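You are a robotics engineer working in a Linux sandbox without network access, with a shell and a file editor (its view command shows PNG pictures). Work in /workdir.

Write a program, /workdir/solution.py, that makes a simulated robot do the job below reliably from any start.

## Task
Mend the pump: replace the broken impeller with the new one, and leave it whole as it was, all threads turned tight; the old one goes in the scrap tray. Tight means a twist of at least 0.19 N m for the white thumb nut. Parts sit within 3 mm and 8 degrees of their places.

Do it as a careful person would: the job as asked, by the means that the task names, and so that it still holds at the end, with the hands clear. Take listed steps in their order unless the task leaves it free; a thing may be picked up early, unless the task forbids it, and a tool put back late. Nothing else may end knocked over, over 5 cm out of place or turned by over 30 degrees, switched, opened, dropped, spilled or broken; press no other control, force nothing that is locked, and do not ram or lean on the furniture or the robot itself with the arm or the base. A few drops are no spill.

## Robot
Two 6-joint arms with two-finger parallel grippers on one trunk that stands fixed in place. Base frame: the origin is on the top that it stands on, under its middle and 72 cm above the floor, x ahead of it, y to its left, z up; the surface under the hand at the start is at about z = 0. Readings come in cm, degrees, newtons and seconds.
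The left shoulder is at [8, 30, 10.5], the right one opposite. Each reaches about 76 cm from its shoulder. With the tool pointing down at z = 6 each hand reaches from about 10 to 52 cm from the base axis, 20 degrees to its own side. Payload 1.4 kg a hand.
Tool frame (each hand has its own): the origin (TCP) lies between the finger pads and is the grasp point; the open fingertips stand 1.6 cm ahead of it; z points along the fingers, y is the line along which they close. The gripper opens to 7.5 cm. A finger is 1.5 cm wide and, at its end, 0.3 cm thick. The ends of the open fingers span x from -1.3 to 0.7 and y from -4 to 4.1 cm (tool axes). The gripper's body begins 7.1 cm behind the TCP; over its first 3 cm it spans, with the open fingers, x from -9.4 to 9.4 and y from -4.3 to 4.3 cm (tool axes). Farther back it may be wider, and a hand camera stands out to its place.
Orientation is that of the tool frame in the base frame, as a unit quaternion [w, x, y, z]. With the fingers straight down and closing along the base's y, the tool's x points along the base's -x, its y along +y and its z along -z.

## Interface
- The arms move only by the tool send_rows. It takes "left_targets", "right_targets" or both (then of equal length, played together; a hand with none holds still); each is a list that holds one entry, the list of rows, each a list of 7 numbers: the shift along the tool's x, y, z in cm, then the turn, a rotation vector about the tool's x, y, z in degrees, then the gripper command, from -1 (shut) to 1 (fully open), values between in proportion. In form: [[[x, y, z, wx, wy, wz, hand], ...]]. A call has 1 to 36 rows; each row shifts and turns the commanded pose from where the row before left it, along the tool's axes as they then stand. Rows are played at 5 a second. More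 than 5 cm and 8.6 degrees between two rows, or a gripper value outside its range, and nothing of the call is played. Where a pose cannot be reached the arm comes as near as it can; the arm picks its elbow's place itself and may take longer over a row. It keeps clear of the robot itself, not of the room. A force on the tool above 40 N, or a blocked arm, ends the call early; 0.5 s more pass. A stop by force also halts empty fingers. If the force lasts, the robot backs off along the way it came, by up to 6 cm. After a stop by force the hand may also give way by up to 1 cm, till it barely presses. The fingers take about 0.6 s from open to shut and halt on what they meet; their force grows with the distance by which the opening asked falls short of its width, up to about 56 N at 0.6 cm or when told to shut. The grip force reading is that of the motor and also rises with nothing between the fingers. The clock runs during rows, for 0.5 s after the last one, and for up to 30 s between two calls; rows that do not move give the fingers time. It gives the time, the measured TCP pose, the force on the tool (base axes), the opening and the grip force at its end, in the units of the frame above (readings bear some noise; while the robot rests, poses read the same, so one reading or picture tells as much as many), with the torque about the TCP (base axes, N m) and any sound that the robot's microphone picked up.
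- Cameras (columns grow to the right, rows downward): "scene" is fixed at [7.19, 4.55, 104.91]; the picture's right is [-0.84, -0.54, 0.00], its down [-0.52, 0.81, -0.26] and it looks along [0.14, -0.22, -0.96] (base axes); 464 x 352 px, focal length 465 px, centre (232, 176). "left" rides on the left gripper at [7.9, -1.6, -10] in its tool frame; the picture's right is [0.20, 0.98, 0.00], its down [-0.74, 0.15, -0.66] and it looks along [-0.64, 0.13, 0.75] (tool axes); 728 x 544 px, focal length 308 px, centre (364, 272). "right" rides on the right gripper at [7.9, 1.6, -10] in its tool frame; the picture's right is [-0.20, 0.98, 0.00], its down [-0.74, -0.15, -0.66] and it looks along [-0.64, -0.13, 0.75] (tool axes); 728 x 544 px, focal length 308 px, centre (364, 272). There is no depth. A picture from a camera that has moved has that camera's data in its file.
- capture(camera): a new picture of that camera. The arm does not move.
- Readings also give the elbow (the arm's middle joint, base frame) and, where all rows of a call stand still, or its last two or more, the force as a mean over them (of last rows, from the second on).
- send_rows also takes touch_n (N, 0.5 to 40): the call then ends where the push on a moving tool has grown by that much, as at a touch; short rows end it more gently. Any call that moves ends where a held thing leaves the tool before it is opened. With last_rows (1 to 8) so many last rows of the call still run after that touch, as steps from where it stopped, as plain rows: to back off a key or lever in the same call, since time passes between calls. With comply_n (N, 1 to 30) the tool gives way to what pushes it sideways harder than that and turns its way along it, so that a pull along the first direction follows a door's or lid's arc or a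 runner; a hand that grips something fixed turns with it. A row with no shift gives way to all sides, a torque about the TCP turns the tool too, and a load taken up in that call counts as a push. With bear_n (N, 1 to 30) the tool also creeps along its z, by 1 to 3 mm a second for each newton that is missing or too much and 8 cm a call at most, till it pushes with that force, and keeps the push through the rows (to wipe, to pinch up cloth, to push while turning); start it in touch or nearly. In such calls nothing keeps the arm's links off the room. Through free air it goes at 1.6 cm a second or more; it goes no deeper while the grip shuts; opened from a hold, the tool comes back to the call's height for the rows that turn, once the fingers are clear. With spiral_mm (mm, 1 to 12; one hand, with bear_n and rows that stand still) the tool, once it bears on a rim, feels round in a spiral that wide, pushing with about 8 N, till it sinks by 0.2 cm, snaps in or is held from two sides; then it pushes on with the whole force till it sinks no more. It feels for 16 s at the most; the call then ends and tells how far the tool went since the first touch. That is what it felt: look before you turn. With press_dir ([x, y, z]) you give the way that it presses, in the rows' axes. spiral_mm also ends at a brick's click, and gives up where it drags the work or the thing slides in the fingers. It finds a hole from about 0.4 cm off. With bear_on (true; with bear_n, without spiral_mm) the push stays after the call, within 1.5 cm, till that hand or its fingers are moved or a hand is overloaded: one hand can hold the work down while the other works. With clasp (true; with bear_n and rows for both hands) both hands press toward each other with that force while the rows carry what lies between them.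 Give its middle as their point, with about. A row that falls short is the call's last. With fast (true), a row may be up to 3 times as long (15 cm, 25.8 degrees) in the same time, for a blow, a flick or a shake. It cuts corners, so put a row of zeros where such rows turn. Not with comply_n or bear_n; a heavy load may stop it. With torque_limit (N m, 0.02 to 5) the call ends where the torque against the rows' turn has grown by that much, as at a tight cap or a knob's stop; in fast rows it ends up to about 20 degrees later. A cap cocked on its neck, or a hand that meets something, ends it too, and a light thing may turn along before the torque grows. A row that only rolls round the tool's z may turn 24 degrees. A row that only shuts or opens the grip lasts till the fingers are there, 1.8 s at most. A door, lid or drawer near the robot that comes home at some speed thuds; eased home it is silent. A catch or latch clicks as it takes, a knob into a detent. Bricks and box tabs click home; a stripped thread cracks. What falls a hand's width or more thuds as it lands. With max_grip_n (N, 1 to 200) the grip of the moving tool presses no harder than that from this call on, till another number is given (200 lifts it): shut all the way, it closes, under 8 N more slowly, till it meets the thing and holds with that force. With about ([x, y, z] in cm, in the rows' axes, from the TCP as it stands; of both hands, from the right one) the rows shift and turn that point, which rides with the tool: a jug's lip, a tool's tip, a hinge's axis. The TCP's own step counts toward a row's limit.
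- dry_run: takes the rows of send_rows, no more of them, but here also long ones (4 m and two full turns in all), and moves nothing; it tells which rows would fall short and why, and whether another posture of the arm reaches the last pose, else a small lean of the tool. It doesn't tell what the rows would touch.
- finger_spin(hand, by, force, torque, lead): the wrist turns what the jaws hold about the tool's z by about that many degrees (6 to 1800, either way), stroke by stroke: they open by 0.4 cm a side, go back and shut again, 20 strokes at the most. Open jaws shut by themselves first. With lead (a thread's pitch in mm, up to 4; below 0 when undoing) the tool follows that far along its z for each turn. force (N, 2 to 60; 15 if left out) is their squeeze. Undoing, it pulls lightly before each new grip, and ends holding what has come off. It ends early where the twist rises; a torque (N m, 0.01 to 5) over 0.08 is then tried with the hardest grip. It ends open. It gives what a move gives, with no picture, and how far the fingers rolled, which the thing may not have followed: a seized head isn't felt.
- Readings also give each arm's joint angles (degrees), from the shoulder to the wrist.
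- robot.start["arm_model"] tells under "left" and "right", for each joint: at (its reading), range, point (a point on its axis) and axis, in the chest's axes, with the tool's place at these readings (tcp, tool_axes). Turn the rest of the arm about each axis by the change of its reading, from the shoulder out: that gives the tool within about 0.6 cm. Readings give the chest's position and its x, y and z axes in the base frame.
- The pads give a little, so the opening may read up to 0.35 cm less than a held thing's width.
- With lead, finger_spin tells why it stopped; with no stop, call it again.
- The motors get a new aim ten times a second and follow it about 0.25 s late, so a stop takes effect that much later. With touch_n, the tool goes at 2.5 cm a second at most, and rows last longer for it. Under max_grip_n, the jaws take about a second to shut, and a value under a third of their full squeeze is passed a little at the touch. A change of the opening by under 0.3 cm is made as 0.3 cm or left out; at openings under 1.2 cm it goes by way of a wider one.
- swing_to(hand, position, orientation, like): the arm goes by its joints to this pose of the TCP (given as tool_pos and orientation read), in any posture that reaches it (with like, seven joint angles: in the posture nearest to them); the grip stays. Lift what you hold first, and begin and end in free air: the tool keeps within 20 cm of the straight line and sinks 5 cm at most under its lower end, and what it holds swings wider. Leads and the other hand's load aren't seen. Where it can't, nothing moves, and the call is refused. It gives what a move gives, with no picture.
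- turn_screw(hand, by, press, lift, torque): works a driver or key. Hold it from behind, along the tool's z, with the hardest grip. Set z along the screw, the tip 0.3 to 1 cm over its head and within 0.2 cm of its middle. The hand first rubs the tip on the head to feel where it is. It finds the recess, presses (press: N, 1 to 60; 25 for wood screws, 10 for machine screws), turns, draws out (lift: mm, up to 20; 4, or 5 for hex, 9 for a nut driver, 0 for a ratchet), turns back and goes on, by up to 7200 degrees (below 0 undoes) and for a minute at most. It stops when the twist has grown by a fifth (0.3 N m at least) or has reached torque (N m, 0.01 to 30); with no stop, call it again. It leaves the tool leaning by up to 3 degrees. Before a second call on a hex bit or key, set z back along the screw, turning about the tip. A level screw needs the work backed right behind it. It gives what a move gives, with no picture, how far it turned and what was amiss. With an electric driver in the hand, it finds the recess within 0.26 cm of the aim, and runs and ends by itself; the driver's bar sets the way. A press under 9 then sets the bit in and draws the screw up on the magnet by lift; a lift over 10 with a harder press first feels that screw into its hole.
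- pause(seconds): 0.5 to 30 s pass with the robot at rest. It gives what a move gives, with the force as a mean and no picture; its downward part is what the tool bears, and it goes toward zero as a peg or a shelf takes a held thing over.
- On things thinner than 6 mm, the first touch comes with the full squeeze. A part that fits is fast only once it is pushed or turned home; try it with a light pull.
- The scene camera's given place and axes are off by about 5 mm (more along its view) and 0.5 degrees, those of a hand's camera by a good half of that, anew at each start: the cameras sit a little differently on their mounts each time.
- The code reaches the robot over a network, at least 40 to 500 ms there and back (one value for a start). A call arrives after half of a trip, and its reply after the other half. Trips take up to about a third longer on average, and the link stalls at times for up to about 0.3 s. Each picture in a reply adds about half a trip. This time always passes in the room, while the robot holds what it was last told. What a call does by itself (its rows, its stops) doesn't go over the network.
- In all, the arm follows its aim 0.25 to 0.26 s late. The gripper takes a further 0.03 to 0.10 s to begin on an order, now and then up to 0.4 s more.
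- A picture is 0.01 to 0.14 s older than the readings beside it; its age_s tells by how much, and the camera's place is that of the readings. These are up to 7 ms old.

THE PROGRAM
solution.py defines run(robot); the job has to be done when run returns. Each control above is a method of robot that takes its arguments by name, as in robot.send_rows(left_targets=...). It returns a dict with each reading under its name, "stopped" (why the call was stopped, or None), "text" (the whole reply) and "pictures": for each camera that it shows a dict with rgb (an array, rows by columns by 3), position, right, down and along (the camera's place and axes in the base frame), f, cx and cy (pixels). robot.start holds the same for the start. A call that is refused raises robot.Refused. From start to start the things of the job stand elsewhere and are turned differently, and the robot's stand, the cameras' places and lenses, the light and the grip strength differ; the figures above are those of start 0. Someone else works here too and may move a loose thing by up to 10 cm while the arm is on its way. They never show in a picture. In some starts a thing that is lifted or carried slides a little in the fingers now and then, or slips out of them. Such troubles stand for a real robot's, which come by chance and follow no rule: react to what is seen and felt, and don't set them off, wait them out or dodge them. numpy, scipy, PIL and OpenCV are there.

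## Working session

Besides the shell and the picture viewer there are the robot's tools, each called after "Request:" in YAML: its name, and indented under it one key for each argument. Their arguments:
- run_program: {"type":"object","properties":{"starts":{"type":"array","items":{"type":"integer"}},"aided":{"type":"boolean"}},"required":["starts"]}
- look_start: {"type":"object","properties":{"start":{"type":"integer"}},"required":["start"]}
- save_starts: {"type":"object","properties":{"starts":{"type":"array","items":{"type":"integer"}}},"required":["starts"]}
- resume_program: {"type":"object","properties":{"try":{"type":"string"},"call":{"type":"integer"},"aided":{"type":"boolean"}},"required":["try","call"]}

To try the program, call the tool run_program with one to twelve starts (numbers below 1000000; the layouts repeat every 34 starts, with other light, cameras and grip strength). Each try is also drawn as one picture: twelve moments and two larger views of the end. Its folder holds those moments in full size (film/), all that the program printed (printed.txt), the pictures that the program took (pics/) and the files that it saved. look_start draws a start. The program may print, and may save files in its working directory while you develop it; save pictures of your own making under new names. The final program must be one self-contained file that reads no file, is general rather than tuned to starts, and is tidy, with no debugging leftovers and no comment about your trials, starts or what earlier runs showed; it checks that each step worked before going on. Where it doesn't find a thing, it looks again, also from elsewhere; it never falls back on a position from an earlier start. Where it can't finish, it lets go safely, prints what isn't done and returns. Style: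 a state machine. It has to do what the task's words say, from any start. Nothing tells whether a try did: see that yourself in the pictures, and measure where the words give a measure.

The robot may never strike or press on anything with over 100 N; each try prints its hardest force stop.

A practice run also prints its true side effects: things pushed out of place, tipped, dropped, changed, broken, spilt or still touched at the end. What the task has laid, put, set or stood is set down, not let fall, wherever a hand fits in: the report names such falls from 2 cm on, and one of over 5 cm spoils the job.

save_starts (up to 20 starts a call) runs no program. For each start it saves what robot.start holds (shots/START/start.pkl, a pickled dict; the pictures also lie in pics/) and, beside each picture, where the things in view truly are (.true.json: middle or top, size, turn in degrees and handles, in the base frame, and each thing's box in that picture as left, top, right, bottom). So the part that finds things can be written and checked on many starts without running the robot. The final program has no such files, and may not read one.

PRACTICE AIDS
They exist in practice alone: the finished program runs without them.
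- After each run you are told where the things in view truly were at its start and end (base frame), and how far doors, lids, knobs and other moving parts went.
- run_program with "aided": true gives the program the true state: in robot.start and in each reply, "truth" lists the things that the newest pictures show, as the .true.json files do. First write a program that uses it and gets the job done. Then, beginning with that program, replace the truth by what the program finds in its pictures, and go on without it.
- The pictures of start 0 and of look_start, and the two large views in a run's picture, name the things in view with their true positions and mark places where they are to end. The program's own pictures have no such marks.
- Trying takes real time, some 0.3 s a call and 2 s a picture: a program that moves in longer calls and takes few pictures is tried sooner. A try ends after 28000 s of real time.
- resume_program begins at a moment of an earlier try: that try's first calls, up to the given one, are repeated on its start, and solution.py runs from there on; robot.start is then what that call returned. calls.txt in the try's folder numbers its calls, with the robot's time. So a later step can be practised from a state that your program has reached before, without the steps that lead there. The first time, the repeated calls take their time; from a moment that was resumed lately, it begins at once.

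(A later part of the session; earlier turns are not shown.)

```bash
cd /workdir; cat src/f3_fitter.py
```

```text
# ---------------------------------------------------------------- work on the pump

class Fitter(Handler):
    """It also takes the parts off the pump and fits them on again."""

    THREAD = 6 * 360  # degrees from a nut's seat to the end of its stud
    PITCH = 0.1
    TIGHT = 0.40      # N m as read; the wrist's own friction is about 0.07 of it

    def back_off(self):
        """Take the hand straight up from where a step has failed. A part that sticks in the pump is left there."""
        arm, part = self.arm, self.load
        if not part:
            arm.go(min(arm.gap + 1.5, 7.5))
        elif norm((arm.tool @ part.held - self.bench.pump @ part.seat)[:3, 3]) < part.entry + 0.3:
            if not self.draws(0.35):
                self.leave_in_pump()
        rise = self.bench.passing_height(self.grip[:2, 3]) + self.hang - self.grip[2, 3]
        if rise > 0:
            self.move(shifted(arm.tool, (0, 0, rise)), 2, shift=0.5, touch_n=15)

    # ---- the cover, the cap and the impellers

    def take_out(self, part):
        """Draw a part straight up out of the pump. For a cap that sits tight, the other hand holds the pump down."""
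        arm, bench = self.arm, self.bench
        z, clear = part.seat[2, 3] + part.hold, 13.0 + part.hold
        yaws = [self.outward(bench.pump[:3, 3]) + roll for roll in self.ROLLS]
        yaws = [yaw for yaw in yaws if self.can_reach(bench.pump[:2, 3], (z, clear), yaw)]
        if not yaws:
            raise Trouble(f"the {part.name} is out of reach")
        roomy = (yaw for yaw in yaws if self.other.way_to_rim(gripping(*bench.pump[:2, 3], z, yaw)))
        yaw = next(roomy, yaws[0]) if part is bench.cap else yaws[0]
        arm.go(part.width + 2.0)
        self.come_over((0, 0), bench.ceiling, yaw)
        self.glide(gripping(*bench.pump[:2, 3], z + 1, yaw), 3, shift=1.5)
        self.see_pump()
        x, y, floor = bench.pump[:3, 3]
        arm.settle(gripping(x, y, floor + z + part.proud, yaw), 0.12, 1.0)
        self.shut_on(part, shifted(bench.pump @ part.seat, (0, 0, part.proud)))
        part.proud = 0.0
        free = self.draws(0.35)
        if not free and part is bench.cap:
            with self.other.holding_pump_down():
                free = self.draws(0.7)
        if not free:
            self.leave_in_pump()
            raise Trouble(f"the {part.name} does not come out")
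        self.glide(gripping(x, y, floor + clear, yaw), 3, shift=0.6)
        self.see_load(arm.look())

    def draws(self, give):
        """Pull the load up, a little harder each time; whether it came free before the pump gave by this much."""
        arm, before = self.arm, self.arm.tool
        for lift in np.arange(0.7, 2.1, 0.15):
            stop = self.move(shifted(before, (0, 0, lift)), 2, shift=0.25)
            went, pull = (arm.tool - before)[:3, 3], -arm.force[2]
            log("drawn", arm)
            if pull < 9 and went[2] > 0.4:
                return True
            if stop or pull > 32 or (pull > 9 and norm(went) > give):
                break
        self.move(before, 2, shift=0.3)
        return False

    def bearing_depth(self, tool):
        """By how many steps the arm can bear down from this pose."""
        commands = (shifted(tool, k * downward(tool)) for k in range(1, 7))
        return len(list(takewhile(lambda command: self.arm.attains(command, 1) is not None, commands)))

    def way_to_rim(self, other_tool):
        """Tool poses that lay the shut fingers on the housing's rim, between two studs and clear of the other arm."""
        pump, obstacle = self.bench.pump, self.other.arm.body(self.other.arm.solve(other_tool))
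        options = []
        for turn, lean, roll in product(range(-50, 51, 10), (55, 64, 73), (-90, -72, 72, 90)):
            yaw = self.outward(pump[:3, 3]) + turn
            tips = shifted(upright(*polar(-2.7, yaw), RIM, yaw), pump[:3, 3]) @ pose(turn=(0, -lean, 0))
            tool = tips @ FLIP @ pose((0, 0, -1.6), (0, 0, roll))
            aside = min(norm(apply(inv(pump) @ tool, (-1.2, 0, -1.4))[:2] - stud) for stud in STUDS)
            if aside > 2.3 and (room := self.room(tool, obstacle)) > 1.5:
                options.append((min(room, 3.5) + 2 * min(aside, 3.5) + abs(roll) / 90 + self.bearing_depth(tool), tool))
        for _, tool in sorted(options, key=lambda option: -option[0]):
            back = tool @ pose((0, 0, -8))
            outlook = shifted(back, (0, 0, max(17.5 - (back @ self.arm.mount)[2, 3], 1.2)))
            way = [*self.curve(self.folded_pose(self.widest), outlook), shifted(tool @ pose((0, 0, -3)), (0, 0, 1.2))]
            if all(self.room(step, obstacle) > 1.5 for step in way[::-1]):
                return [*way, tool]
        return None

    def pump_from_aside(self):
        """The pump's pose as this arm reads it, by a look from the side."""
        view, pump, shape = self.arm.look(), self.bench.pump, self.bench.pump_outline()
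        turns = spread_over(tilt=range(-8, 9, 2), yaw=range(-6, 7, 4))
        fits = []
        for depth in view.depths(apply(pump, shape.middle), sorted(range(-4, 5), key=abs)):
            if not fits or best_of(fits).score < 0.68:
                fits.append(view.find(shape, pump, (3, 3, 3, 8, 8, 8), 110, [depth + turn for turn in turns], 5))
        fit = best_of(fits)
        log("aside", view, fit)
        log("  off by", displacement(pump, fit.place, shape.middle))
        if fit.score < 0.5 or norm(displacement(pump, fit.place, shape.middle)[:3]) > 6:
            raise Trouble(f"the {self.arm.side} camera does not find the pump's rim")
        return fit.place

    def pump_from_near(self, seen):
        """The same by a second look, from beside the rim."""
        view, shape = self.arm.look(), self.bench.pump_outline()
        steps = [depth + turn for depth in view.depths(apply(seen, shape.middle), (-0.7, 0, 0.7))
                 for turn in spread_over(tilt=(-1.5, 0, 1.5))]
        fit = view.find(shape, seen, (1, 1, 1, 2, 2, 2), 30, steps, 8)
        log("near", view, fit)
        log("  off by", displacement(seen, fit.place, shape.middle))
        return fit.place if fit.score > 0.55 else seen

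    def bear_down(self, rim):
        """Press the fingers, which stand over this pose, onto the rim. The wrist gives, and the tips stay put."""
        arm, command = self.arm, shifted(rim, (0, 0, 0.3))
        for _ in range(10):
            self.glide(command, 2, shift=0.5)
            log("holding", (offset(rim, arm.tool), (arm.tool - rim)[:3, 3], arm.force))
            *aside, rise = (arm.tool - rim)[:3, 3]
            if rise < -1.8:
                raise Trouble("the fingers have missed the pump's rim")
            command = shifted(command, downward(arm.tool) - 0.6 * np.array([*aside, 0]))
            if arm.force[2] > 12 or arm.attains(command, 1) is None:
                break

    @contextmanager
    def holding_pump_down(self):
        """Press on the housing's rim with the shut fingers, while the other hand pulls."""
        arm, way = self.arm, self.way_to_rim(self.other.arm.read)
        if way is None:
            raise Trouble("there is no room to hold the pump down")
        self.swing_folded(self.widest)
        near, rim = (inv(self.bench.pump) @ tool for tool in way[-2:])
        del way[-2:]
        try:
            self.glide(0.0, *way, 4, turn=14)
            pump = self.pump_from_aside()
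            way.append(pump @ near)
            self.glide(way[-1], 4, shift=1.5)
            rim = self.pump_from_near(pump) @ rim
            way += [shifted(rim, (0, 0, 1.2)), rim]
            self.glide(way[-2], 2, shift=1.5)
            self.bear_down(rim)
            yield
        finally:
            reached = np.argmin([norm((arm.tool - tool)[:3, 3]) for tool in way])
            first, *rest = way[max(reached - 1, 0)::-1]
            self.glide(first, 2, shift=1)
            self.glide(*rest, self.folded_pose(self.widest), 7.5, turn=14)
            self.park()

    def come_over(self, point, z, yaw):
        """Bring the empty hand over a point of the pump, as a picture from there shows it."""
        for _ in range(3):
            spot = apply(self.bench.pump, (*point[:2], 0))[:2]
            self.travel(gripping(*spot, z, yaw))
            self.see_pump(learn=True)
            if norm(apply(self.bench.pump, (*point[:2], 0))[:2] - spot) < 1.0:
                return
        raise Moved("the pump does not stay in its place")

    def over(self, goal, height):
        """The tool pose that holds the load this high over a pose in the pump."""
        return shifted(self.bench.pump @ goal, (0, 0, height)) @ inv(self.load.held)

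    def height_over(self, goal):
        return float((self.arm.tool @ self.load.held - self.bench.pump @ goal)[2, 3])

    def bring(self):
        """Carry the load over its seat; gives the nearest pose in the pump in which it fits."""
        part, bench = self.load, self.bench
        seat = bench.pump @ part.seat
        facing = yaw_of(gripping(0, 0, 0, self.outward(seat[:3, 3])) @ part.held) - yaw_of(seat)
        goals = [part.seat @ upright(0, 0, 0, facing + wrap(-facing, part.period) + k * part.period)
                 for k in (0, -1, 1, -2, 2, -3, 3)]
        top = bench.ceiling - part.seat[2, 3]
        goal = next((g for g in goals if self.is_free(self.over(g, 0)) and self.is_free(self.over(g, top))), goals[0])
        outside = [tool for tool in self.best_route(self.over(goal, top))
                   if norm((tool @ part.held - bench.pump)[:2, 3]) > part.radius + 7]
        if outside and not part.small:
            self.travel(outside[-1], 2)
            self.check_load()
        self.travel(self.over(goal, top))
        self.see_pump(self.check_load(), learn=True)
        return goal

    def line_up(self, goal):
        """Hold the load over its stud or shaft, by pictures that show both, and lower it till they meet."""
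        arm, entry = self.arm, self.load.entry
        self.glide(self.over(goal, entry + 1.1), 2, shift=1.5)
        for _ in range(3):
            arm.settle(self.over(goal, entry + 0.8), 0.1)
            self.see_pump(self.check_load())
            log("lined", (offset(self.bench.pump @ goal, arm.tool @ self.load.held), arm.reply["clock"]))
            error = self.over(goal, entry) @ inv(arm.tool)
            if norm((error @ arm.tool - arm.tool)[:2, 3]) < 0.3 and norm(turn_of(error)) < 1.0:
                break
        self.sink(goal, entry + 0.35)
        self.see_pump(self.check_load())
        log("lined", (offset(self.bench.pump @ goal, arm.tool @ self.load.held), arm.reply["clock"]))
        self.sink(goal, entry - 0.2)
        log("sunk", (offset(self.bench.pump @ goal, arm.tool @ self.load.held), arm.force))

    def sink(self, goal, height):
        """Lower the load in small steps, each of which also steers it back over the goal."""
        arm = self.arm
        for _ in range(8):
            *aside, rise = (self.over(goal, height) - arm.tool)[:3, 3]
            if norm(aside) > 1.2:
                raise Trouble(f"the {self.load.name} is no longer over its place")
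            if rise > -0.08 or arm.force[2] > 7:
                break
            self.move(shifted(arm.aim, (*(0.7 * np.array(aside)), -0.17 if norm(aside) < 0.2 else -0.05)), 2)

    def press(self, goal, force, seconds, **options):
        """Push the load straight down; gives its height over the goal."""
        self.arm.push(force, seconds, **options)
        self.check_grip()
        log("press", self.arm)
        log("height", round(self.height_over(goal), 2))
        return self.height_over(goal)

    def enter(self, goal, holds=lambda: True):
        """Bring the load down onto its stud or shaft, feeling round for it if need be; whether it went on, and holds.

        A picture misjudges depth most. Where the load lands beside its hole, the height of landing tells by how much.
        """
        part = self.load
        self.line_up(goal)
        height = landed = self.press(goal, 5, 1.4)
        if landed > part.inside:
            height = self.press(goal, 8, 1, spiral_mm=6)
        if height < max(part.inside, landed - 0.18) and holds():
            return True
        part.misjudged += np.clip(part.entry - landed, -0.3, 0.3)
        self.move(shifted(self.arm.aim, (0, 0, 0.9)), 2, shift=0.3)
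        return False

    def fit_in(self, push):
        """Put the load on its shaft or studs and push it home. The cap has to be heard to snap in."""
        part, goal = self.load, self.bring()
        self.arm.heard = ""

        def is_down():
            return "snap" in self.arm.heard if part is self.bench.cap else self.height_over(goal) < 0.4

        if not any(self.enter(goal) for _ in range(4)):
            raise Trouble(f"the {part.name} does not go on")
        self.press(goal, push, 1.5 + 0.6 * self.height_over(goal))
        if not is_down():
            self.press(goal, min(push + 6, 30), 1, spiral_mm=4)
        if not is_down():
            raise Trouble(f"the {part.name} does not go home")
        self.leave_in_pump()

    def leave_in_pump(self):
        part, arm = self.load, self.arm
        part.fitted, part.berth, self.load = True, None, None
        arm.go(part.width + 1.6, 1, shifted(arm.aim, (0, 0, part.height - part.hold + 0.8)), 4, shift=1.5)

    def is_home(self, part):
        """See from over a fitted part how far it stands proud of its seat."""
        view = self.arm.look()
        self.see_pump(view)
        seat, steps = self.bench.pump @ part.seat, spread_over(z=np.arange(-0.2, part.entry + 0.4, 0.1))
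        fit = view.find(part.outline, seat, (0.05, 0.05, 1, 1, 1, 3), 0, steps)
        log("seated", view, fit)
        log("proud", offset(seat, fit.place))
        part.missed = fit.score < 0.45
        part.proud = 0.0 if part.missed else max(offset(seat, fit.place)[2], 0.0)
        return not part.missed and part.proud < 0.2

    def look_at_seat(self, part):
        """See whether a part that was missed is in the pump after all; if not, it is lost."""
        spot = (self.bench.pump @ part.seat)[:2, 3]
        yaw = self.best_yaw(spot, [self.bench.ceiling])
        self.arm.go(7.5)
        self.come_over(part.seat[:2, 3], self.bench.ceiling, self.outward(spot) if yaw is None else yaw)
        self.is_home(part)
        if part.missed:
            part.place, part.fitted, part.lost, part.fallen = self.bench.pump @ part.seat, False, True, True

    # ---- the thumb nuts

    def stud(self, nut):
        """The point at which the fingertips hold a nut on its stud."""
        rise = self.PITCH * np.clip(nut.undone, 0, self.THREAD) / 360
        return apply(self.bench.pump @ nut.seat, (0, 0, nut.hold + rise))

    def swing(self, nut):
        """The least, middle and greatest yaw at which the hand can turn a nut on its stud."""
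        centre = self.stud(nut)
        middle = self.best_yaw(centre, (8.7, 13.8))
        if middle is None:
            raise Trouble(f"{nut.name} is out of reach")
        ends = []
        for way in (-10, 10):
            yaw = middle
            while abs(yaw + way - self.outward(centre)) < 101 and self.can_reach(centre, (8.7, 10.6), yaw + way):
                yaw += way
            ends.append(yaw)
        if ends[1] - ends[0] < 30:
            raise Trouble(f"there is no room to turn {nut.name}")
        return ends[0], middle, ends[1]

    def yaw_about(self, centre):
        """The hand's yaw, counted from the direction of a point from the arm's foot."""
        return self.outward(centre) + wrap(yaw_of(self.grip) - self.outward(centre))

    def arc(self, centre, z, yaw, rate, start=None):
        """Tool poses round an upright line to this height and yaw, from the hand's own or the start's."""
        start = start or (self.grip[2, 3], self.yaw_about(centre))
        count = int(np.ceil(abs(yaw - start[1]) / rate + 1e-6))
        return [gripping(*centre[:2], *step) for step in np.linspace(start, (z, yaw), count + 1)[1:]]

    def stroke(self, nut, start, end, look=False, rate=14, **options):
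        """Grip the nut at the yaw start and turn it to the yaw end; gives why it stopped.

        The open hand swings back above the nut: lower down, the fingers' backs would catch the cover's spout.
        """
        centre, clear = self.stud(nut), (self.stud(nut)[2] + 1.4, self.yaw_about(self.stud(nut)))
        ready = [3.9, gripping(*centre[:2], *clear), *self.arc(centre, clear[0], start, 22, clear), gripping(*centre, start), 2]
        if look:
            self.glide(*ready, 2, turn=24)
            self.see_pump()
            centre = self.stud(nut)
            ready = [gripping(*centre, start)]
        rise = self.PITCH * (end - start) / 360
        turning = [*self.arc(centre, centre[2] + rise, end, rate, (centre[2], start)), 1]
        if options:
            self.glide(*ready, 0.0, turn=24)
            stop = self.move(*turning, turn=rate + 0.4, **options)
        else:
            stop = self.glide(*ready, 0.0, *turning, turn=24)
        log("stroke", self.arm)
        nut.missed = abs(self.arm.gap - nut.width) > 0.35
        if nut.missed:
            raise Trouble(f"the fingers did not get {nut.name}")
        nut.undone = max(nut.undone + self.yaw_about(centre) - start, 0.0)
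        return stop

    def comes_off(self):
        """Pull on the gripped nut, a little more each time; whether it follows."""
        before, aim, tool = self.grip[2, 3], self.arm.aim, self.arm.tool
        for lift in (0.45, 0.7, 0.95, 1.2, 1.45):
            self.move(shifted(aim, (0, 0, lift + before - (aim @ inv(LEANING))[2, 3])), 2, shift=0.25)
            log("pull", self.arm)
            if self.arm.force[2] < -6:
                break
            if self.grip[2, 3] - before > 0.55:
                return True
        self.move(shifted(aim, (0, 0, (tool - aim)[2, 3])))
        return False

    def reach_down_to(self, nut, middle, yaw):
        """Bring the open fingers round a nut on its stud, at this yaw."""
        self.arm.go(4.0)
        self.come_over(nut.seat[:2, 3], 12.5, middle)
        centre = self.stud(nut)
        self.glide(*self.arc(centre, 10.8, yaw, 20), 2, turn=24)
        self.glide(gripping(*centre, yaw), 1, shift=1)

    def unscrew(self, nut):
        """Turn a nut off its stud and lift it."""
        low, middle, high = self.swing(nut)
        self.reach_down_to(nut, middle, low)
        for count in range(int(1.5 * self.THREAD / (high - low))):
            self.stroke(nut, low, high, look=count % 4 == 1)
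            if nut.undone > self.THREAD - 280 and self.comes_off():
                break
        else:
            raise Trouble(f"{nut.name} does not come off")
        nut.fitted, nut.undone, self.load = False, self.THREAD, nut
        nut.held = nut.gripped = inv(LEANING) @ upright(0, 0, -nut.hold)
        centre, z = self.stud(nut), self.grip[2, 3] + 0.5
        self.glide(gripping(*centre[:2], z, high), *self.arc(centre, 13.8, middle, 14, (z, high)), 1, turn=24)

    def start_thread(self):
        """Set the nut in the hand on its stud and turn it till it holds."""
        nut, arm = self.load, self.arm
        low, middle, high = self.swing(nut)
        start, end = min(middle + 60, high), max(middle - 60, low)

        def holds():
            axis = pose((arm.tool @ nut.held)[:3, 3])
            turns = [upright(0, 0, self.PITCH * angle / 360 - 0.1, angle)
                     for angle in np.linspace(0, end - start, int((start - end) / 12) + 1)]
            self.move(*(axis @ turn @ inv(axis) @ arm.aim for turn in turns), 1, turn=24)
            log("started", arm)
            return not self.comes_off()

        self.bring()
        for _ in range(4):
            self.glide(*self.arc(self.stud(nut), 10.8, start, 14), 2, turn=24)
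            facing = yaw_of(arm.tool @ nut.held) - yaw_of(self.bench.pump)
            if self.enter(nut.seat @ upright(0, 0, 0, facing), holds):
                nut.fitted, nut.berth, nut.undone, self.load = True, None, self.THREAD + end - start, None
                return
        raise Trouble(f"{nut.name} does not take its thread")

    def run_down(self, nut):
        """Turn a started nut till it bears on the cover."""
        low, _, high = self.swing(nut)
        for count in range(int(1.5 * self.THREAD / (high - low))):
            rate = 8 if nut.undone - (high - low) < 320 else 14
            if self.stroke(nut, high, low, count % 4 == 0, rate, torque_limit=0.25):
                log("undone", round(nut.undone))
                return
        raise Trouble(f"{nut.name} does not come to its seat")

    def tighten(self, nut):
        """Turn a seated nut on in small steps till the wrist feels it tight."""
        arm = self.arm
        low, middle, high = self.swing(nut)
        start = min(max(middle + 20, low + 70), high)
        self.stroke(nut, start, start - 4, rate=4)
        centre = self.stud(nut)
        for yaw in np.arange(start - 8, low - 1, -3.0):
            self.move(gripping(*centre, yaw), 1)
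            log("twist", arm)
            if arm.torque[2] > self.TIGHT:
                break
        else:
            raise Trouble(f"{nut.name} does not get tight")
        arm.go(4.0, 1, gripping(*centre[:2], centre[2] + 2.2, yaw), 4, shift=1.5)
```

```bash
cd /workdir; cat src/f2_handler.py
```

```text
# ---------------------------------------------------------------- loose parts

class Way(NamedTuple):
    """How the hand stands as it takes or leaves a part."""
    yaw: float
    lean: float

    def at(self, x, y, z):
        return gripping(x, y, z, *self)

    def about(self, part, back=0.0):
        """The tool pose with the fingers round a part, however it lies, or drawn back this far from it."""
        x, y, z = apply(part.place, (0, 0, part.handle[0]))
        return self.at(x, y, max(z - 0.6, part.lowest(part.place) + 0.3)) @ pose((0, 0, -back))


class Handler(Mover):
    """It also finds, picks up and sets down the parts that lie on the bench."""

    LEANS = range(-38, 43, 5)

    # ---- finding

    def make_out(self, view, part, spots, spacing, tilts):
        """The best fit of a part near any of the spots, lying at any of the tilts; None if there is none."""
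        coloured, fits = self.bench.colour_test(view, part), []
        for attitudes in map(part.attitudes, tilts):
            fits += view.hunt(part.outline_at(attitudes[0]), spots, spacing, attitudes, part.leeway, 12, 3, coloured)
        fits.sort(key=lambda fit: -fit.support - view.crosswise(part.outline_at(fit.place), fit.place))
        if part.small:
            fits = [view.in_depth(part.outline, fit.place, 6) for fit in fits if fit.support > 0.3]
        elif fits and fits[0].score < 0.7:
            propped = spread_over((0.3, 0.9, 1.5), range(-20, 21, 10), (-10, 0, 10))
            fits += [view.find(part.outline_at(fit.place), fit.place, (3, 3, 1.5, 20, 20, 10), 40, propped, 8)
                     for fit in fits[:12:2]]
        fits.sort(key=lambda fit: 0.25 * view.filled(part.outline, fit.place) - fit.support)
        log("  made out", [(round(f.support, 2), round(view.filled(part.outline, f.place), 2), round(tilt_of(f.place)), f.place[:2, 3].round(1)) for f in fits[:6]])
        return next((fit for fit in fits if self.bench.is_part(view, part, fit)), None)

    def see_part(self, part, close=False):
        """Update the pose of a part that lies under the hand. Which way up it lies shows only from afar, at a slant."""
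        arm, bench = self.arm, self.bench
        view, floor = arm.look(), bench.floor(part.spot)
        if part.small:
            fit = view.find(part.outline, part.place, part.leeway, 50)
            if fit.score < 0.8:
                fit = best_of([fit, view.in_depth(part.outline, part.place, 30)])
        else:
            fit = view.locate(part.outline_at(part.place), part.place, 0.68, part.yaws if part.period < 360 else (0,))
        telling = not close and view.slant(apply(part.place, part.outline.middle)) > 18
        if not bench.is_part(view, part, fit) or (part.fallen and part.small and telling):
            tilts = sorted(part.tilts, key=lambda tilt: abs(tilt - tilt_of(part.place)))[:None if telling else 1]
            fit = self.make_out(view, part, [np.array([*part.spot, floor])], 6, tilts)
        log(part.name, view, fit)
        if fit is None:
            part.lost = part.fallen = True
            raise Lost(f"the {part.name} is not where it was")
        part.place = fit.place
        if not part.small and tilt_of(fit.place) < (5 if arm.sightings else 9) and bench.floor(part.spot) < 1:
            part.place = levelled(arm.learn(view, part.outline, fit.place, bench.floor(part.spot)), 1.5)

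    def outlooks(self, centre, spots):
        """Tool poses to search round a centre from, each with how well it shows each of the spots."""
        arm = self.arm
        for radius, swing, roll, lean in product(range(16, 41, 6), range(-60, 61, 20), range(-100, 101, 50), (0, 15)):
            out = self.outward(centre) + swing
            tool = gripping(*(arm.base + polar(radius, out)), 14, out + roll, lean)
            if abs(out) < 100 and self.is_free(tool):
                view = arm.prospect(tool)
                hidden = self.bench.hides(view, spots + (0, 0, 0.5))
                whole = np.all([view.shows(spots + (*polar(2, angle), 0.5)) for angle in range(0, 360, 90)], 0)
                yield tool, (whole & ~hidden) * np.interp(np.linalg.norm(spots - view.eye, axis=1), (25, 38), (1, 0))

    def search(self, part):
        """Look for a lost part, in the likeliest places first, till two pictures agree; whether it was found."""
        arm, bench = self.arm, self.bench
        spots = [spot for spot in grid((0, 52), (-62, 62), 4) if apply(inv(bench.leaflet), spot)[0] < 0]
        spots += [apply(bench.pump, (*spot, 0)) for spot in (*STUDS, (0, 0))]
        spots = np.array([(*spot[:2], bench.floor(spot)) for spot in spots] + [apply(bench.pump @ part.seat, (0, 0, 0.3))])

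        def around(centre, reach):
            return 1 / (1 + (np.linalg.norm(spots[:, :2] - centre[:2], axis=1) / reach) ** 3)

        odds, outlooks, finds = around(part.spot, 8), list(self.outlooks(part.spot, spots)), []
        arm.go(7.5)
        for count in range(11):
            if not outlooks or count >= 8 + 2 * len(finds):
                break
            tool, seen = max(outlooks, key=lambda outlook: odds @ outlook[1])
            outlooks = [outlook for outlook in outlooks if norm(((outlook[0] - tool) @ arm.mount)[:3, 3]) > 4]
            self.travel(tool)
            view = arm.look()
            fit = self.make_out(view, part, spots[seen > 0], 4, part.tilts)
            log("search", view, fit)
            odds *= 1 - 0.9 * seen
            if fit:
                middle = apply(fit.place, part.outline.middle)
                finds.append((middle, view.slant(middle) > 18, fit))
                alike = [find for find in finds if norm(find[0] - middle) < 1.8]
                if len(alike) > 1:
                    part.place, part.lost = max(alike, key=lambda find: (find[1], find[2].support))[2].place, False
                    break
                odds += 3 * odds.sum() * around(middle, 2)
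        return not part.lost

    # ---- picking up

    def snags(self, width, *tools):
        """How many points of the fingers, opened for this width, would come close to anything at these poses."""
        points = finger_points(min(width + 2.6, 7.5))
        return self.bench.snags(np.vstack([apply(tool, points) for tool in tools]), 0.15)

    def pick_yaw(self, part, for_pump=False):
        """The yaw to grip a part at from above, such that the hand can also bring it to its seat; None if there is none."""
        spot, seat = part.spot, self.bench.pump @ part.seat
        low, high = self.heights_at(spot, part)
        options = []
        for roll in range(-100, 101, 10):
            yaw = self.outward(spot) + roll
            there = wrap(yaw + yaw_of(seat) - yaw_of(part.place) - self.outward(seat[:3, 3]), part.period)
            if part.standing and not self.snags(part.width, *(part.grasp(yaw, lift) for lift in (0.3, 2, 4, 6))):
                options.append((roll ** 2 + for_pump * there ** 2, yaw, self.outward(seat[:3, 3]) + there))
        at_seat = (seat[2, 3] + part.hold, self.bench.ceiling + part.hold) if for_pump and part.period == 360 else ()
        return next((yaw for _, yaw, there in sorted(options)
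                     if self.can_reach(spot, (low, high), yaw) and self.can_reach(seat[:2, 3], at_seat, there)), None)

    def approach(self, part, tool):
        """Look at a part from this pose; whether it lies much as it was taken to lie."""
        spot, place = part.spot, part.place
        self.arm.go(part.handle[1] + 2.6)
        self.travel(tool)
        self.see_part(part)
        return norm(part.spot - spot) < 2.5 and tilt_of(inv(place) @ part.place) < 15

    def shut_on(self, part, place, anyhow=False):
        """Shut the fingers on a part that lies at this pose, by its usual grip or anyhow."""
        arm = self.arm
        arm.go(0.0, 2)
        log("shut", arm)
        part.missed = arm.gap < part.narrowest - 0.35 if anyhow else abs(arm.gap - part.width) > 0.35
        if part.missed:
            raise Trouble(f"the fingers did not get the {part.name}")
        part.held, part.misjudged = inv(arm.tool) @ place, 0.0
        part.held[1, 3] -= apply(part.held, (0, 0, part.handle[0] if anyhow else part.hold + 0.6))[1]
        part.fitted = part.fallen = part.lost = False
        part.place, part.gripped, part.tried, self.load = None, part.held, [], part

    def pick_up(self, part, for_pump=True):
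        """Take a part up from where it lies, upright."""
        for _ in range(12):
            yaw = self.pick_yaw(part, for_pump)
            hover = self.bench.floor(part.spot) + part.height + (1.8 if self.arm.sightings else 4)
            if yaw is None:
                self.retrieve(part)
            elif self.approach(part, gripping(*part.spot, hover, yaw)):
                break
        else:
            raise Trouble(f"the {part.name} does not stand still and upright")
        self.glide(part.grasp(yaw, part.height + 1.2 - part.hold), 1, part.grasp(yaw, 0.6), 3, shift=1)
        self.see_part(part, close=True)
        if not part.standing:
            raise Trouble(f"the {part.name} has fallen over")
        self.arm.settle(part.grasp(yaw), 0.12, 1.0)
        self.shut_on(part, part.place)
        self.glide(shifted(self.arm.aim, (0, 0, 1.5)), 1, shift=0.75)

    def takes(self, part):
        """The ways in which the hand can take a part as it lies, each with how awkward it is."""
        yaws = {self.outward(part.spot) + roll: 0 for roll in range(-120, 121, 15)}
        if 30 < tilt_of(part.place) < 150:  # a small part turns to fit the fingers, any other is taken along its axis
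            turns = [turn for turn in range(0, 360, 15) if part.small or abs(wrap(turn, 180)) < 20]
            yaws = {bearing(part.place[:2, 2]) + turn: abs(wrap(turn, 180)) // 30 for turn in turns}
        ways, width = {}, part.handle[1]
        for way in (Way(yaw, lean) for yaw in yaws for lean in self.LEANS):
            near, tool = way.about(part, 5), way.about(part)
            over = Way(way.yaw, (way.lean + 15) / 2).at(*near[:2, 3], near[2, 3] + 2)
            if all(self.is_free(step, closely=True) for step in (tool, near, over)) and not self.snags(width, over, near):
                snags = self.snags(width, way.about(part, 2.5), shifted(tool, (0, 0, 0.3)))
                failures = sum(abs(wrap(way.yaw - yaw)) + abs(way.lean - lean) < 25 for yaw, lean in part.tried)
                if snags < 10:
                    ways[way] = snags + yaws[way.yaw] + 4 * failures
        return ways

    def effort(self, part):
        """How awkward it is for this arm to get a part; 0 if it can simply pick it up."""
        return 0 if self.pick_yaw(part) is not None else 3 + min(self.takes(part).values(), default=999)

    def leaves(self, spot, part):
        """The ways in which the hand can leave a part at a spot, at the yaw that allows most."""
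        def is_open(way):
            tools = [way.at(*spot, part.hold + lift) for lift in (0.2, part.height + 2)]
            return all(map(self.is_free, tools)) and not self.snags(part.width, *tools)

        yaws = self.outward(spot) + np.array([70, -70, 90, -90, 50, -50, 0])
        return max(([Way(yaw, lean) for lean in self.LEANS if is_open(Way(yaw, lean))] for yaw in yaws), key=len)

    def retrieve(self, part):
        """Take up a part that has fallen over or lies awkwardly, and set it down as upright as the wrist allows."""
        arm, berth, takes = self.arm, self.free_spot(part, leans=8 if part.standing else 15), self.takes(part)

        def cost(ways):
            take, leave = ways
            tilt = tilt_of(leaning(leave.lean) @ inv(take.at(0, 0, 0)) @ part.place)
            return tilt + 0.05 * abs(take.lean - 15) + 30 * takes[take]

        take, leave = min(product(takes, self.leaves(berth, part)), key=cost, default=(None, None))
        if take is None:
            raise Trouble(f"the fingers do not get at the {part.name}")
        log("retrieve", (round(take.yaw), take.lean, takes[take], round(leave.yaw), leave.lean, round(cost((take, leave))), berth))
        with suppress(Lost):  # in the hand's shadow it may not show; then the fingers tell
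            if not self.approach(part, take.about(part, 5)):
                return
        part.tried.append(take)
        near, opening = take.about(part, 5), arm.gap
        if not self.move(take.about(part), 2, shift=0.4, touch_n=7):
            arm.settle(take.about(part), 0.15, 1.5, 2)
        with suppress(Trouble):
            self.shut_on(part, part.place, anyhow=True)
        if self.load and self.move(shifted(arm.tool, (0, 0, 0.4)), near, 1, shift=0.5, touch_n=12):
            part.place, part.missed, self.load = arm.tool @ part.held, True, None
        if part.missed:
            part.lost = part.fallen = True
            self.move(float(opening), near, 1, shift=0.5)
            raise Trouble(f"the fingers did not get the {part.name}")
        foot = part.lowest(leave.at(*berth, 0) @ part.held)
        self.travel(leave.at(*berth, 2 - foot), 2)
        self.let_down(0.0)
        part.fallen, part.period = True, min(part.period, 30 if part.small else 120)

    # ---- setting down

    def free_spot(self, part, other=None, leans=0):
        """Keep a clear spot for a part that this arm reaches, best at so many leans, and also the other arm, if any."""
        bench, workers = self.bench, [self, other] if other else [self]
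        pump = bench.pump[:2, 3]

        def suits(spot):
            return (norm(spot - pump) > 13 and bench.elbow_room(spot, part) > part.radius + 0.5
                    and all(worker.reaches(spot, part) for worker in workers))

        def merit(spot):
            room = min(bench.elbow_room(spot, part) - max(part.radius, 2.5), 3.0) - 0.5 * max(16 - spot[0], 0)
            return room - 0.05 * norm(spot - pump) - 0.04 * max(abs(norm(spot - w.arm.base) - 31) for w in workers)

        def freedom(spot):
            return leans and min(len(self.leaves(spot, part)), leans)

        if part.berth is None or not suits(part.berth) or freedom(part.berth) < leans:
            spots = [spot[:2] for spot in grid((12, 47), (-46, 46), 1.5)]
            spots = [s for s in spots if norm(s - pump) > 14 and all(20 < norm(s - w.arm.base) < 48 for w in workers)]
            best = islice(filter(suits, sorted(spots, key=merit, reverse=True)), 0, 4 * leans + 1, 3)
            part.berth = max(best, key=freedom, default=None)
        if part.berth is None:
            raise Trouble(f"there is no room to lay down the {part.name}")
        return part.berth

    def hold_over(self, spot):
        """Carry the load over a spot; gives a picture from there."""
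        part = self.load
        yaw = self.best_yaw(spot, self.heights_at(spot, part))
        if yaw is None:
            raise Trouble(f"the place for the {part.name} is out of reach")
        self.travel(gripping(*spot, self.bench.floor(spot) + part.height + self.hang - part.hold + 1.0, yaw), 3)
        view = self.arm.look()
        self.see_load(view)
        return view

    def let_down(self, floor):
        """Lower the load till it touches the floor, let go and lift the hand."""
        part, arm = self.load, self.arm
        for _ in range(3):
            foot = part.lowest(arm.tool @ part.held) - floor
            stop = self.move(shifted(arm.aim, (0, 0, -max(foot, 0) - 0.8)), 2, shift=0.15, touch_n=6)
            log("touch", arm)
            if stop and part.lowest(arm.tool @ part.held) < floor + 0.7:
                break
        part.place, self.load = levelled(arm.tool @ part.held, part.outline.middle[2]), None
        part.place[2, 3] = np.clip(part.place[2, 3], floor - 0.25, floor + 0.25)
        arm.go(arm.gap + 1.7, 1, shifted(arm.aim, (0, 0, part.height - part.hold + 1.2)), 4, shift=1.5)

    def set_down(self, spot):
        """Stand the load, which is held over this spot, on it, and see that it is there."""
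        part, arm, floor = self.load, self.arm, self.bench.floor(spot)
        facing = yaw_of(arm.tool @ part.held)
        tools = (upright(*spot, floor, facing + roll) @ inv(part.held) for roll in self.ROLLS)
        level = next(filter(self.is_free, tools), None)
        if level is None:
            part.fallen = True
        else:
            self.glide(shifted(level, (0, 0, 1.2)), 1, shift=1)
        self.let_down(floor)
        self.see_part(part)

    def lay_down(self, other=None):
        """Set the load down on the table, where this arm and the other one, if any, can reach it."""
        spot = self.free_spot(self.load, other)
        self.hold_over(spot)
        self.set_down(spot)
```

```bash
cd /workdir; cat src/g_job.py; sed -n 1,240p src/d_arm.py
```

```text
# ---------------------------------------------------------------- the job, as a state machine

class Job:
    """Each state is a method that does one step, checks it and gives the next state.

    When a step fails, the recovery states bring hands and parts into order and then take it up again.
    """

    TRIES = 7

    def __init__(self, robot):
        self.robot, self.bench = robot, Bench()
        self.workers = [Fitter(Arm(robot, side), self.bench) for side in ("right", "left")]
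        self.main, self.helper = self.workers
        self.main.other, self.helper.other = self.helper, self.main
        self.done = set()           # the parts that are where they are to end
        self.surveyed = False       # whether the pump and the trays are known to be where they were seen
        self.state = self.survey
        self.step = self.fetch_spare  # the state of the job itself that is due
        self.failures = 0

    def run(self):
        while self.state:
            log("STATE", self)
            try:
                working = self.state == self.step
                self.state = self.state()
                if working:
                    self.step, self.failures = self.state, 0
            except Exception as trouble:
                log("TRACE", trouble)
                print(f"{self.state.__name__}: {trouble}")
                self.surveyed &= not isinstance(trouble, Moved)
                self.failures += 1
                self.state = self.back_off if self.failures < self.TRIES else self.give_up

    def use(self, worker):
        """Make way for an arm."""
        worker.other.park()
        worker.unfold()
        worker.check_camera()
        return worker

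    def fetch(self, part, worker, for_pump=True):
        """Have an arm pick a part up; if it lies beyond that arm's reach, the other sets it nearer."""
        self.bring_near(part, worker)
        self.use(worker).pick_up(part, for_pump)

    def bring_near(self, part, worker):
        effort = worker.effort(part)
        if effort and worker.other.effort(part) + 2 < effort:
            self.use(worker.other).pick_up(part, for_pump=False)
            worker.other.lay_down(worker)

    # ---- getting ready

    def look(self):
        return View(self.robot.capture(camera="scene")["pictures"]["scene"])

    def survey(self):
        """Find the things on the table, moving the arms where they hide one."""
        bench, first = self.bench, self.bench.leaflet is None or self.bench.shelf is None
        missing = [bench.find_pump, bench.scrap.find, bench.spares.find] + [bench.find_leaflet] * first
        for worker, inward in [(None, 0), *((worker, inward) for inward in (0, 30, 60) for worker in self.workers)]:
            if worker and (worker.arm.side == "right" or bench.shelf is not None):
                worker.stand_by(inward, 20)
            for look in [self.look] + ([worker.arm.look] if inward else []):
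                view = look()
                missing = [find for find in missing if not find(view)]
                if first:
                    bench.place_shelf()
                if not missing:
                    return self.get_ready
        raise Moved("the pump, the leaflet or a tray is not to be seen")

    def get_ready(self):
        """Give the pump to the nearer arm, and calibrate that arm on it."""
        bench, from_afar = self.bench, self.bench.pump
        self.main, self.helper = sorted(self.workers, key=lambda w: norm(bench.pump[:2, 3] - w.arm.base))
        for worker in self.workers:
            worker.waiting = worker.arm.body(worker.arm.solve(worker.folded_pose(worker.rest_azimuth)))
        self.use(self.main).calibrate()
        shift = (*(bench.pump - from_afar)[:2, 3], 0)
        for tray in (bench.scrap, bench.spares):
            tray.place = shifted(tray.place, shift) if norm(shift) < 3.5 else tray.place
        if bench.new.gripped is None:
            bench.new.place = bench.spares.place @ pose((0, 0, Tray.FLOOR))
        self.surveyed = True
        return self.put_in_order

    def scrap_spot(self, worker):
        """A spot in the scrap tray that this arm reaches, or None."""
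        centre = self.bench.scrap.place[:2, 3]
        spots = (centre - polar(nearer, worker.outward(centre)) for nearer in (0, 2))
        return next((spot for spot in spots if worker.reaches(spot, self.bench.old)), None)

    def fetch_spare(self):
        """Get the new impeller within the main arm's reach, and plan where the other parts will lie."""
        bench = self.bench
        self.bring_near(bench.new, self.main)
        self.use(self.main)
        if self.scrap_spot(self.main) is None:
            self.main.free_spot(bench.old, self.helper)
        for part in (bench.cover, *bench.nuts, bench.cap):
            self.main.free_spot(part)
            log("berth", part.berth)
        return self.take_off_nut

    # ---- taking the pump apart

    def take_off_nut(self):
        nut = next((nut for nut in self.bench.nuts if nut.fitted), None)
        if nut is None:
            return self.take_off_cover
        self.use(self.main).unscrew(nut)
        self.main.lay_down()
        return self.take_off_nut

    def lay_aside(self, part, other=None):
        if part.fitted:
            self.use(self.main).take_out(part)
            self.main.lay_down(other)

    def take_off_cover(self):
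        self.lay_aside(self.bench.cover)
        return self.take_off_cap

    def take_off_cap(self):
        self.lay_aside(self.bench.cap)
        return self.scrap_old_impeller

    def scrap_old_impeller(self):
        old, tray = self.bench.old, self.bench.scrap
        worker = next((w for w in (self.main, self.helper) if self.scrap_spot(w) is not None), None)
        if worker is None:
            raise Moved("the scrap tray is out of reach")
        if worker is self.helper:
            self.lay_aside(old, self.helper)
        if old.fitted:
            self.use(worker).take_out(old)
        elif not tray.holds(old):
            self.fetch(old, worker, for_pump=False)
        for _ in range(3):
            if worker.load:
                spot = self.scrap_spot(worker)
                if spot is None or not tray.find(worker.hold_over(spot)):
                    raise Moved("the scrap tray is not where it was")
                if outside_box(tray.place, (*spot, 0), 2.8, 2.8) < 0:
                    worker.set_down(spot)
        if worker.load or not tray.holds(old):
            raise Trouble("the old impeller is not in the scrap tray")
        self.done.add(old)
        return self.fit_new_impeller

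    # ---- putting it together

    def put_on(self, part, push):
        if part.fitted:
            self.use(self.main).take_out(part)
            self.main.lay_down()
        self.fetch(part, self.main)
        self.main.fit_in(push)
        if not self.main.is_home(part):
            raise Trouble(f"the {part.name} is not home")
        self.done.add(part)

    def fit_new_impeller(self):
        self.put_on(self.bench.new, 8)
        return self.fit_cap

    def fit_cap(self):
        self.put_on(self.bench.cap, 28)
        return self.fit_cover

    def fit_cover(self):
        self.put_on(self.bench.cover, 8)
        return self.screw_on_nut

    def screw_on_nut(self):
        nut = next((nut for nut in self.bench.nuts if nut not in self.done), None)
        if nut is None:
            return self.stand_clear
        main = self.use(self.main)
        if nut.fitted and self.failures > 2:
            main.unscrew(nut)
            main.lay_down()
        if nut.fitted:
            main.reach_down_to(nut, *main.swing(nut)[1:])
        else:
            self.fetch(nut, main)
            main.start_thread()
        main.run_down(nut)
        main.tighten(nut)
        if not main.is_home(nut) and nut.undone > 300:
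            raise Trouble(f"{nut.name} is not home")
        self.done.add(nut)
        return self.screw_on_nut

    def stand_clear(self):
        for worker in self.workers:
            worker.park()
        print("The pump is mended.")

    # ---- when a step has failed

    def back_off(self):
        for worker in self.workers:
            if worker.arm.checked and not worker.folded:
                worker.back_off()
        return self.put_in_order if self.surveyed else self.survey

    def put_in_order(self):
        """Empty the hands, find any lost part, and take it out of the way if it lies on the pump or in a tray."""
        bench = self.bench
        for worker in self.workers:
            if worker.load:
                self.use(worker).lay_down()
        for part in bench.parts:
            if part.fitted and part.missed and part not in self.done:
                self.use(self.main).look_at_seat(part)
            if part.lost:
                workers = sorted(self.workers, key=lambda w: w.parked)
                if not any(self.use(worker).search(part) for worker in workers):
                    raise Trouble(f"the {part.name} is not to be found")
            tray = {bench.old: bench.scrap, bench.new: bench.spares}.get(part)
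            if not part.fallen or bench.floor(part.spot) == 0 or (tray and tray.holds(part)):
                continue
            *aside, rise = offset(bench.pump @ part.seat, part.place)[:3]
            if part.standing and norm(aside) < 0.7 and -0.7 < rise < part.entry + 0.2:
                part.fitted, part.undone, part.proud, part.place, part.fallen = True, Fitter.THREAD, max(rise, 0), None, False
                take = self.use(self.main).unscrew if part in bench.nuts else self.use(self.main).take_out
                take(part)
            else:
                self.fetch(part, self.main, for_pump=False)
            self.main.lay_down()
        return self.step

    def give_up(self):
        """Set down what the hands hold, take them away and say what is left to do."""
        for worker in self.workers:
            if not worker.arm.checked:
                continue
            with suppress(Exception):
                if worker.load:
                    worker.back_off()
                if worker.load:
                    worker.lay_down()
            with suppress(Exception):
                if worker.load:
                    worker.let_down(self.bench.floor(worker.grip[:2, 3]))
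                worker.back_off()
                worker.park()
        left = [part.name for part in self.bench.parts if part not in self.done]
        print(f"Stopped at {self.step.__name__}. Not done: {', '.join(left) or 'taking the hands away'}.")


def run(robot):
    Job(robot).run()
# ---------------------------------------------------------------- an arm

class Trouble(Exception):
    """A step did not work."""


class Moved(Trouble):
    """The pump or a tray is not where it was."""


class Lost(Trouble):
    """A loose part is not where it was."""


class Arm:
    """One arm. Its methods take true poses; pictures of level things correct its readings."""

    JOINTS = (0, 1, 3, 4, 5, 6)
    STIFFNESS = 26.0  # N for each cm that the command lies beyond the tool

    def __init__(self, robot, side):
        self.robot, self.side = robot, side
        self.mirror = 1 if side == "right" else -1
        model = robot.start["arm_model"][side]
        chest = np.array(robot.start["chest position"], float)
        self.home = np.array(model["at"], float)[list(self.JOINTS)]
        self.limits = np.array(model["range"], float)[list(self.JOINTS)]
        self.axes = np.array(model["axis"], float)[list(self.JOINTS)]
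        self.pivots = np.array(model["point"], float)[list(self.JOINTS)] + chest
        turn = Rotation.from_matrix(np.array(model["tool_axes"], float).T).as_rotvec()
        self.home_tool = pose(chest + model["tcp"], np.degrees(turn))
        self.base = self.pivots[0, :2]
        self.errors = np.zeros(12)  # each joint's offset, and its sag under the hand's weight
        self.sightings = []
        ahead = pointing_down(*(self.base + (34, 0)), 11.4, 0)
        self.datum = self.influence(self.solve(ahead), ahead[:3, 3]) * np.c_[[1, 1, 0, 0, 0, 0]]
        self.heard = ""
        self.note(robot.start)
        self.command = self.read.copy()
        self.hand = 1.0
        self.given_mount = inv(self.read) @ camera_pose(robot.start["pictures"][side])
        self.mount = self.given_mount  # the camera's pose on the hand,
        self.checked = False           # and whether that has been measured

    # ---- readings and kinematics

    def note(self, reply):
        self.reply = reply
        w, x, y, z = reply[self.side + "_orientation"]
        self.read = pose(reply[self.side + "_tool_pos"], np.degrees(Rotation.from_quat([x, y, z, w]).as_rotvec()))
        self.joints = np.array(reply[self.side + "_joint angles"], float)[list(self.JOINTS)]
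        self.gap = reply[self.side + "_finger_gap"]
        self.force = np.array(reply[self.side + "_force"], float)
        self.torque = np.array(reply[self.side + "_wrist_torque"], float)
        self.heard += str(reply.get("heard", ""))
        return reply

    def chain(self, joints):
        """The tool's pose, and the joints' axes and pivots, at these joint angles."""
        T, axes, pivots = np.eye(4), [], []
        for axis, pivot, angle in zip(self.axes, self.pivots, joints - self.home):
            axes.append(T[:3, :3] @ axis)
            pivots.append(apply(T, pivot))
            T = T @ pose(pivot, axis * angle) @ pose(-pivot)
        return T @ self.home_tool, np.array(axes), np.array(pivots)

    def influence(self, joints, point):
        """How a point on the tool shifts and turns for each unit of self.errors."""
        tool, axes, pivots = self.chain(joints)
        motion = np.vstack([np.radians(np.cross(axes, point - pivots)).T, axes.T])
        load = (np.cross(apply(tool, (-3, 0, -11)) - pivots, (0, 0, -1)) * axes).sum(1) / 30
        return np.hstack([motion, motion * load])

    def sensitivity(self, joints, point):
        """The same as against the readings, whose x and y are right with the hand straight ahead."""
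        return self.influence(joints, point) - self.datum

    def correction(self, joints):
        """What takes a read pose to the true one at these joint angles."""
        tcp = self.chain(joints)[0][:3, 3]
        error = self.sensitivity(joints, tcp) @ self.errors
        return pose(tcp + error[:3], error[3:]) @ pose(-tcp)

    @property
    def tool(self):
        return self.correction(self.joints) @ self.read

    def solve(self, target):
        """The joint angles, elbow up, whose reading is the target; None if out of reach."""
        wrist = apply(target, (-4.3, 0, -13))[:2] - self.base
        swing = bearing(wrist) * self.axes[0, 2]
        roll = wrap(bearing(wrist) - bearing(-target[:2, 0]))
        joints = np.array([swing, 2.0 * (norm(wrist) - 27), 90 - 1.5 * (norm(wrist) - 30), 75, 90, roll])
        for _ in range(25):
            tool, axes, pivots = self.chain(joints)
            error = np.concatenate([target[:3, 3] - tool[:3, 3], turn_of(target @ inv(tool))])
            if norm(error) < 0.01:
                return joints
            motion = np.vstack([np.radians(np.cross(axes, tool[:3, 3] - pivots)).T, axes.T])
            step = np.linalg.solve(motion.T @ motion + 1e-4 * np.eye(6), motion.T @ error)
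            joints = joints + step * min(1.0, 20 / np.abs(step).max())
        return None

    def as_read(self, target):
        """The reading at which the tool truly is at the target, and its joint angles."""
        joints = self.solve(target)
        if joints is None:
            return inv(self.correction(self.joints)) @ target, None
        goal = inv(self.correction(joints)) @ target
        return goal, self.solve(goal)

    def attains(self, target, margin):
        """The joint angles at a true pose; None unless they keep this far from their stops."""
        joints = self.as_read(target)[1]
        if joints is None or np.minimum(joints - self.limits[:, 0], self.limits[:, 1] - joints).min() < margin:
            return None
        return joints

    def body(self, joints):
        """Spheres (x, y, z, radius) that take in the arm and its hand, all but the fingers."""
        tool, _, pivots = self.chain(joints)
        pieces = ((np.linspace(pivots[1], pivots[2], 5), 4.0), (np.linspace(pivots[2], pivots[3], 9), np.linspace(6, 4.5, 9)),
                  (pivots[4:], 6.0), (apply(tool, HAND), 1.5))
        return np.vstack([np.insert(points, 3, radius, axis=1) for points, radius in pieces])

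    def learn(self, view, outline, place, floor, anchored=False):
        """Fit the joints' errors to all sightings of things that stand level on a floor of known height.

        Anchored sightings are all of one thing in one place. Corrects the view, and gives the place anew.
        """
        middle = pose(outline.middle)
        noise = np.array([0.12, 0.12, 0.06 + 0.2 / outline.size, 2.2 / outline.size, 2.2 / outline.size, 0.5])
        weights = np.array([anchored, anchored, 1, 1, 1, anchored]) / noise
        self.sightings.append((view.joints, inv(view.correction) @ place @ middle, floor + middle[2, 3], weights))
        rows = [np.diag(1 / np.array([1.5] * 6 + [0.2, 1.0, 1.5, 1.5, 0.7, 0.3] + [3.0, 3.0, 6.0]))]
        values = [np.zeros(15)]
        for joints, seen, height, weights in self.sightings:
            first = self.sightings[0][1] if weights[0] else seen
            level = upright(*first[:2, 3], height, yaw_of(first))
            slope = np.hstack([self.sensitivity(joints, seen[:3, 3]), -np.eye(6)[:, [0, 1, 5]]])
            rows.append(slope * weights[:, None])
            values.append(np.concatenate([(level - seen)[:3, 3], turn_of(level @ inv(seen))]) * weights)
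        self.errors = np.linalg.lstsq(np.vstack(rows), np.concatenate(values), rcond=None)[0][:12]
        change = self.correction(view.joints) @ inv(view.correction)
        view.camera, view.tool, view.correction = change @ view.camera, change @ view.tool, change @ view.correction
        return change @ place

    # ---- pictures

    def look(self):
        picture = self.robot.capture(camera=self.side)["pictures"][self.side]
        view = View(picture, self.tool @ self.mount, self.tool, self.gap)
        view.joints, view.correction = self.joints, self.correction(self.joints)
        return view

    def prospect(self, tool):
        """What a picture would take in from this tool pose."""
        return View(self.robot.start["pictures"][self.side], tool @ self.mount, tool, 7.5)

    def find_fingers(self):
        """Measure how the camera sits on the hand, from the open fingers' outline."""
        picture = self.robot.capture(camera=self.side)["pictures"][self.side]
        given = self.given_mount
        view = View(picture, given)
        steps = [(*(given[:3, 2] * d), 0, 0, 0) for d in np.arange(-0.9, 1, 0.3)]
        shape = finger_outline(self.mirror)
        fit = view.find(shape, np.eye(4), (0.5, 0.5, 0.5, 0.01, 0.01, 0.01), 19, steps)
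        log("fingers", (round(fit.score, 2), fit.place[:3, 3]))
        if fit.score > 0.7:
            self.mount, self.checked = shifted(given, -fit.place[:3, 3]), True

    # ---- motion

    def rows(self, steps, shift, turn):
        """Rows from the present command on. A step is a pose, an opening (float) or a wait (int)."""
        rows, here, hand = [], self.command, self.hand
        for step in steps:
            if isinstance(step, int):
                rows += [[0.0] * 6 + [hand]] * step
            elif isinstance(step, float):
                hand = round(float(np.clip(step / 3.75 - 1, -1, 1)), 2)
                rows.append([0.0] * 6 + [hand])
            else:
                start, whole = here, offset(here, self.as_read(step)[0])
                count = int(np.ceil(max(norm(whole[:3]) / shift, norm(whole[3:]) / turn, 1e-6)))
                for k in range(1, count + 1):
                    row = np.round(offset(here, start @ pose(whole[:3] * k / count, whole[3:] * k / count)), 2)
                    rows.append([*map(float, row), hand])
                    here = here @ pose(row[:3], row[3:])
        return rows

    def go(self, *steps, shift=3.0, turn=8.0, **options):
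        """Play the steps, with straight lines between poses; gives why it stopped, or None."""
        rows = self.rows(steps, shift, turn)
        if turn > 8.5:
            options["fast"] = True
        for first in range(0, len(rows), 36):
            part = rows[first:first + 36]
            reply = self.note(self.robot.send_rows(**{self.side + "_targets": [part]}, **options))
            for row in part:
                self.command = self.command @ pose(row[:3], row[3:6])
            self.hand = part[-1][6]
            stop = reply["stopped"] or next((key for key in reply if "out of reach" in key), None)
            if stop:
                self.command = self.read.copy()
                return stop
        return None

    def push(self, force, seconds, **options):
        """Bear straight down. That leaves the command just under the tool, and aside with it if it felt round."""
        here, under = (self.as_read(shifted(self.tool, (0, 0, z)))[0] for z in (0, -1))
        down = [round(float(value), 3) for value in offset(here, under)[:3]]
        if not self.go(int(5 * seconds), bear_n=force, press_dir=down, **options):
            went = (self.read - self.command)[:3, 3] * (1 if "spiral_mm" in options else (0, 0, 1))
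            self.command = shifted(self.command, went - (0, 0, force / self.STIFFNESS))

    def trim(self):
        """In free air the tool rests close to its command; if it doesn't, take up the command from the reading."""
        lag = offset(self.read, self.command)
        if norm(lag[:3]) > 1.0 or norm(lag[3:]) > 3.0:
            log("trim", lag)
            self.command = self.read.copy()

    @property
    def aim(self):
        """The true pose that the present command stands for."""
        return self.correction(self.joints) @ self.command

    def settle(self, target, within=0.06, lean=0.7, tries=6):
        """Correct the command until the tool rests at the target."""
        for _ in range(tries):
            error = offset(self.tool, target)
            away = target[:3, 3] - self.tool[:3, 3]
            if norm(away[:2]) < within and abs(away[2]) < 2 * within and norm(error[3:]) < lean:
                break
            aim = self.aim @ pose(0.7 * error[:3], 0.5 * error[3:])
            if norm((aim - self.tool)[:3, 3]) > 2.2 or self.go(aim, 3):
                raise Trouble(f"the {self.side} hand is held up")
```

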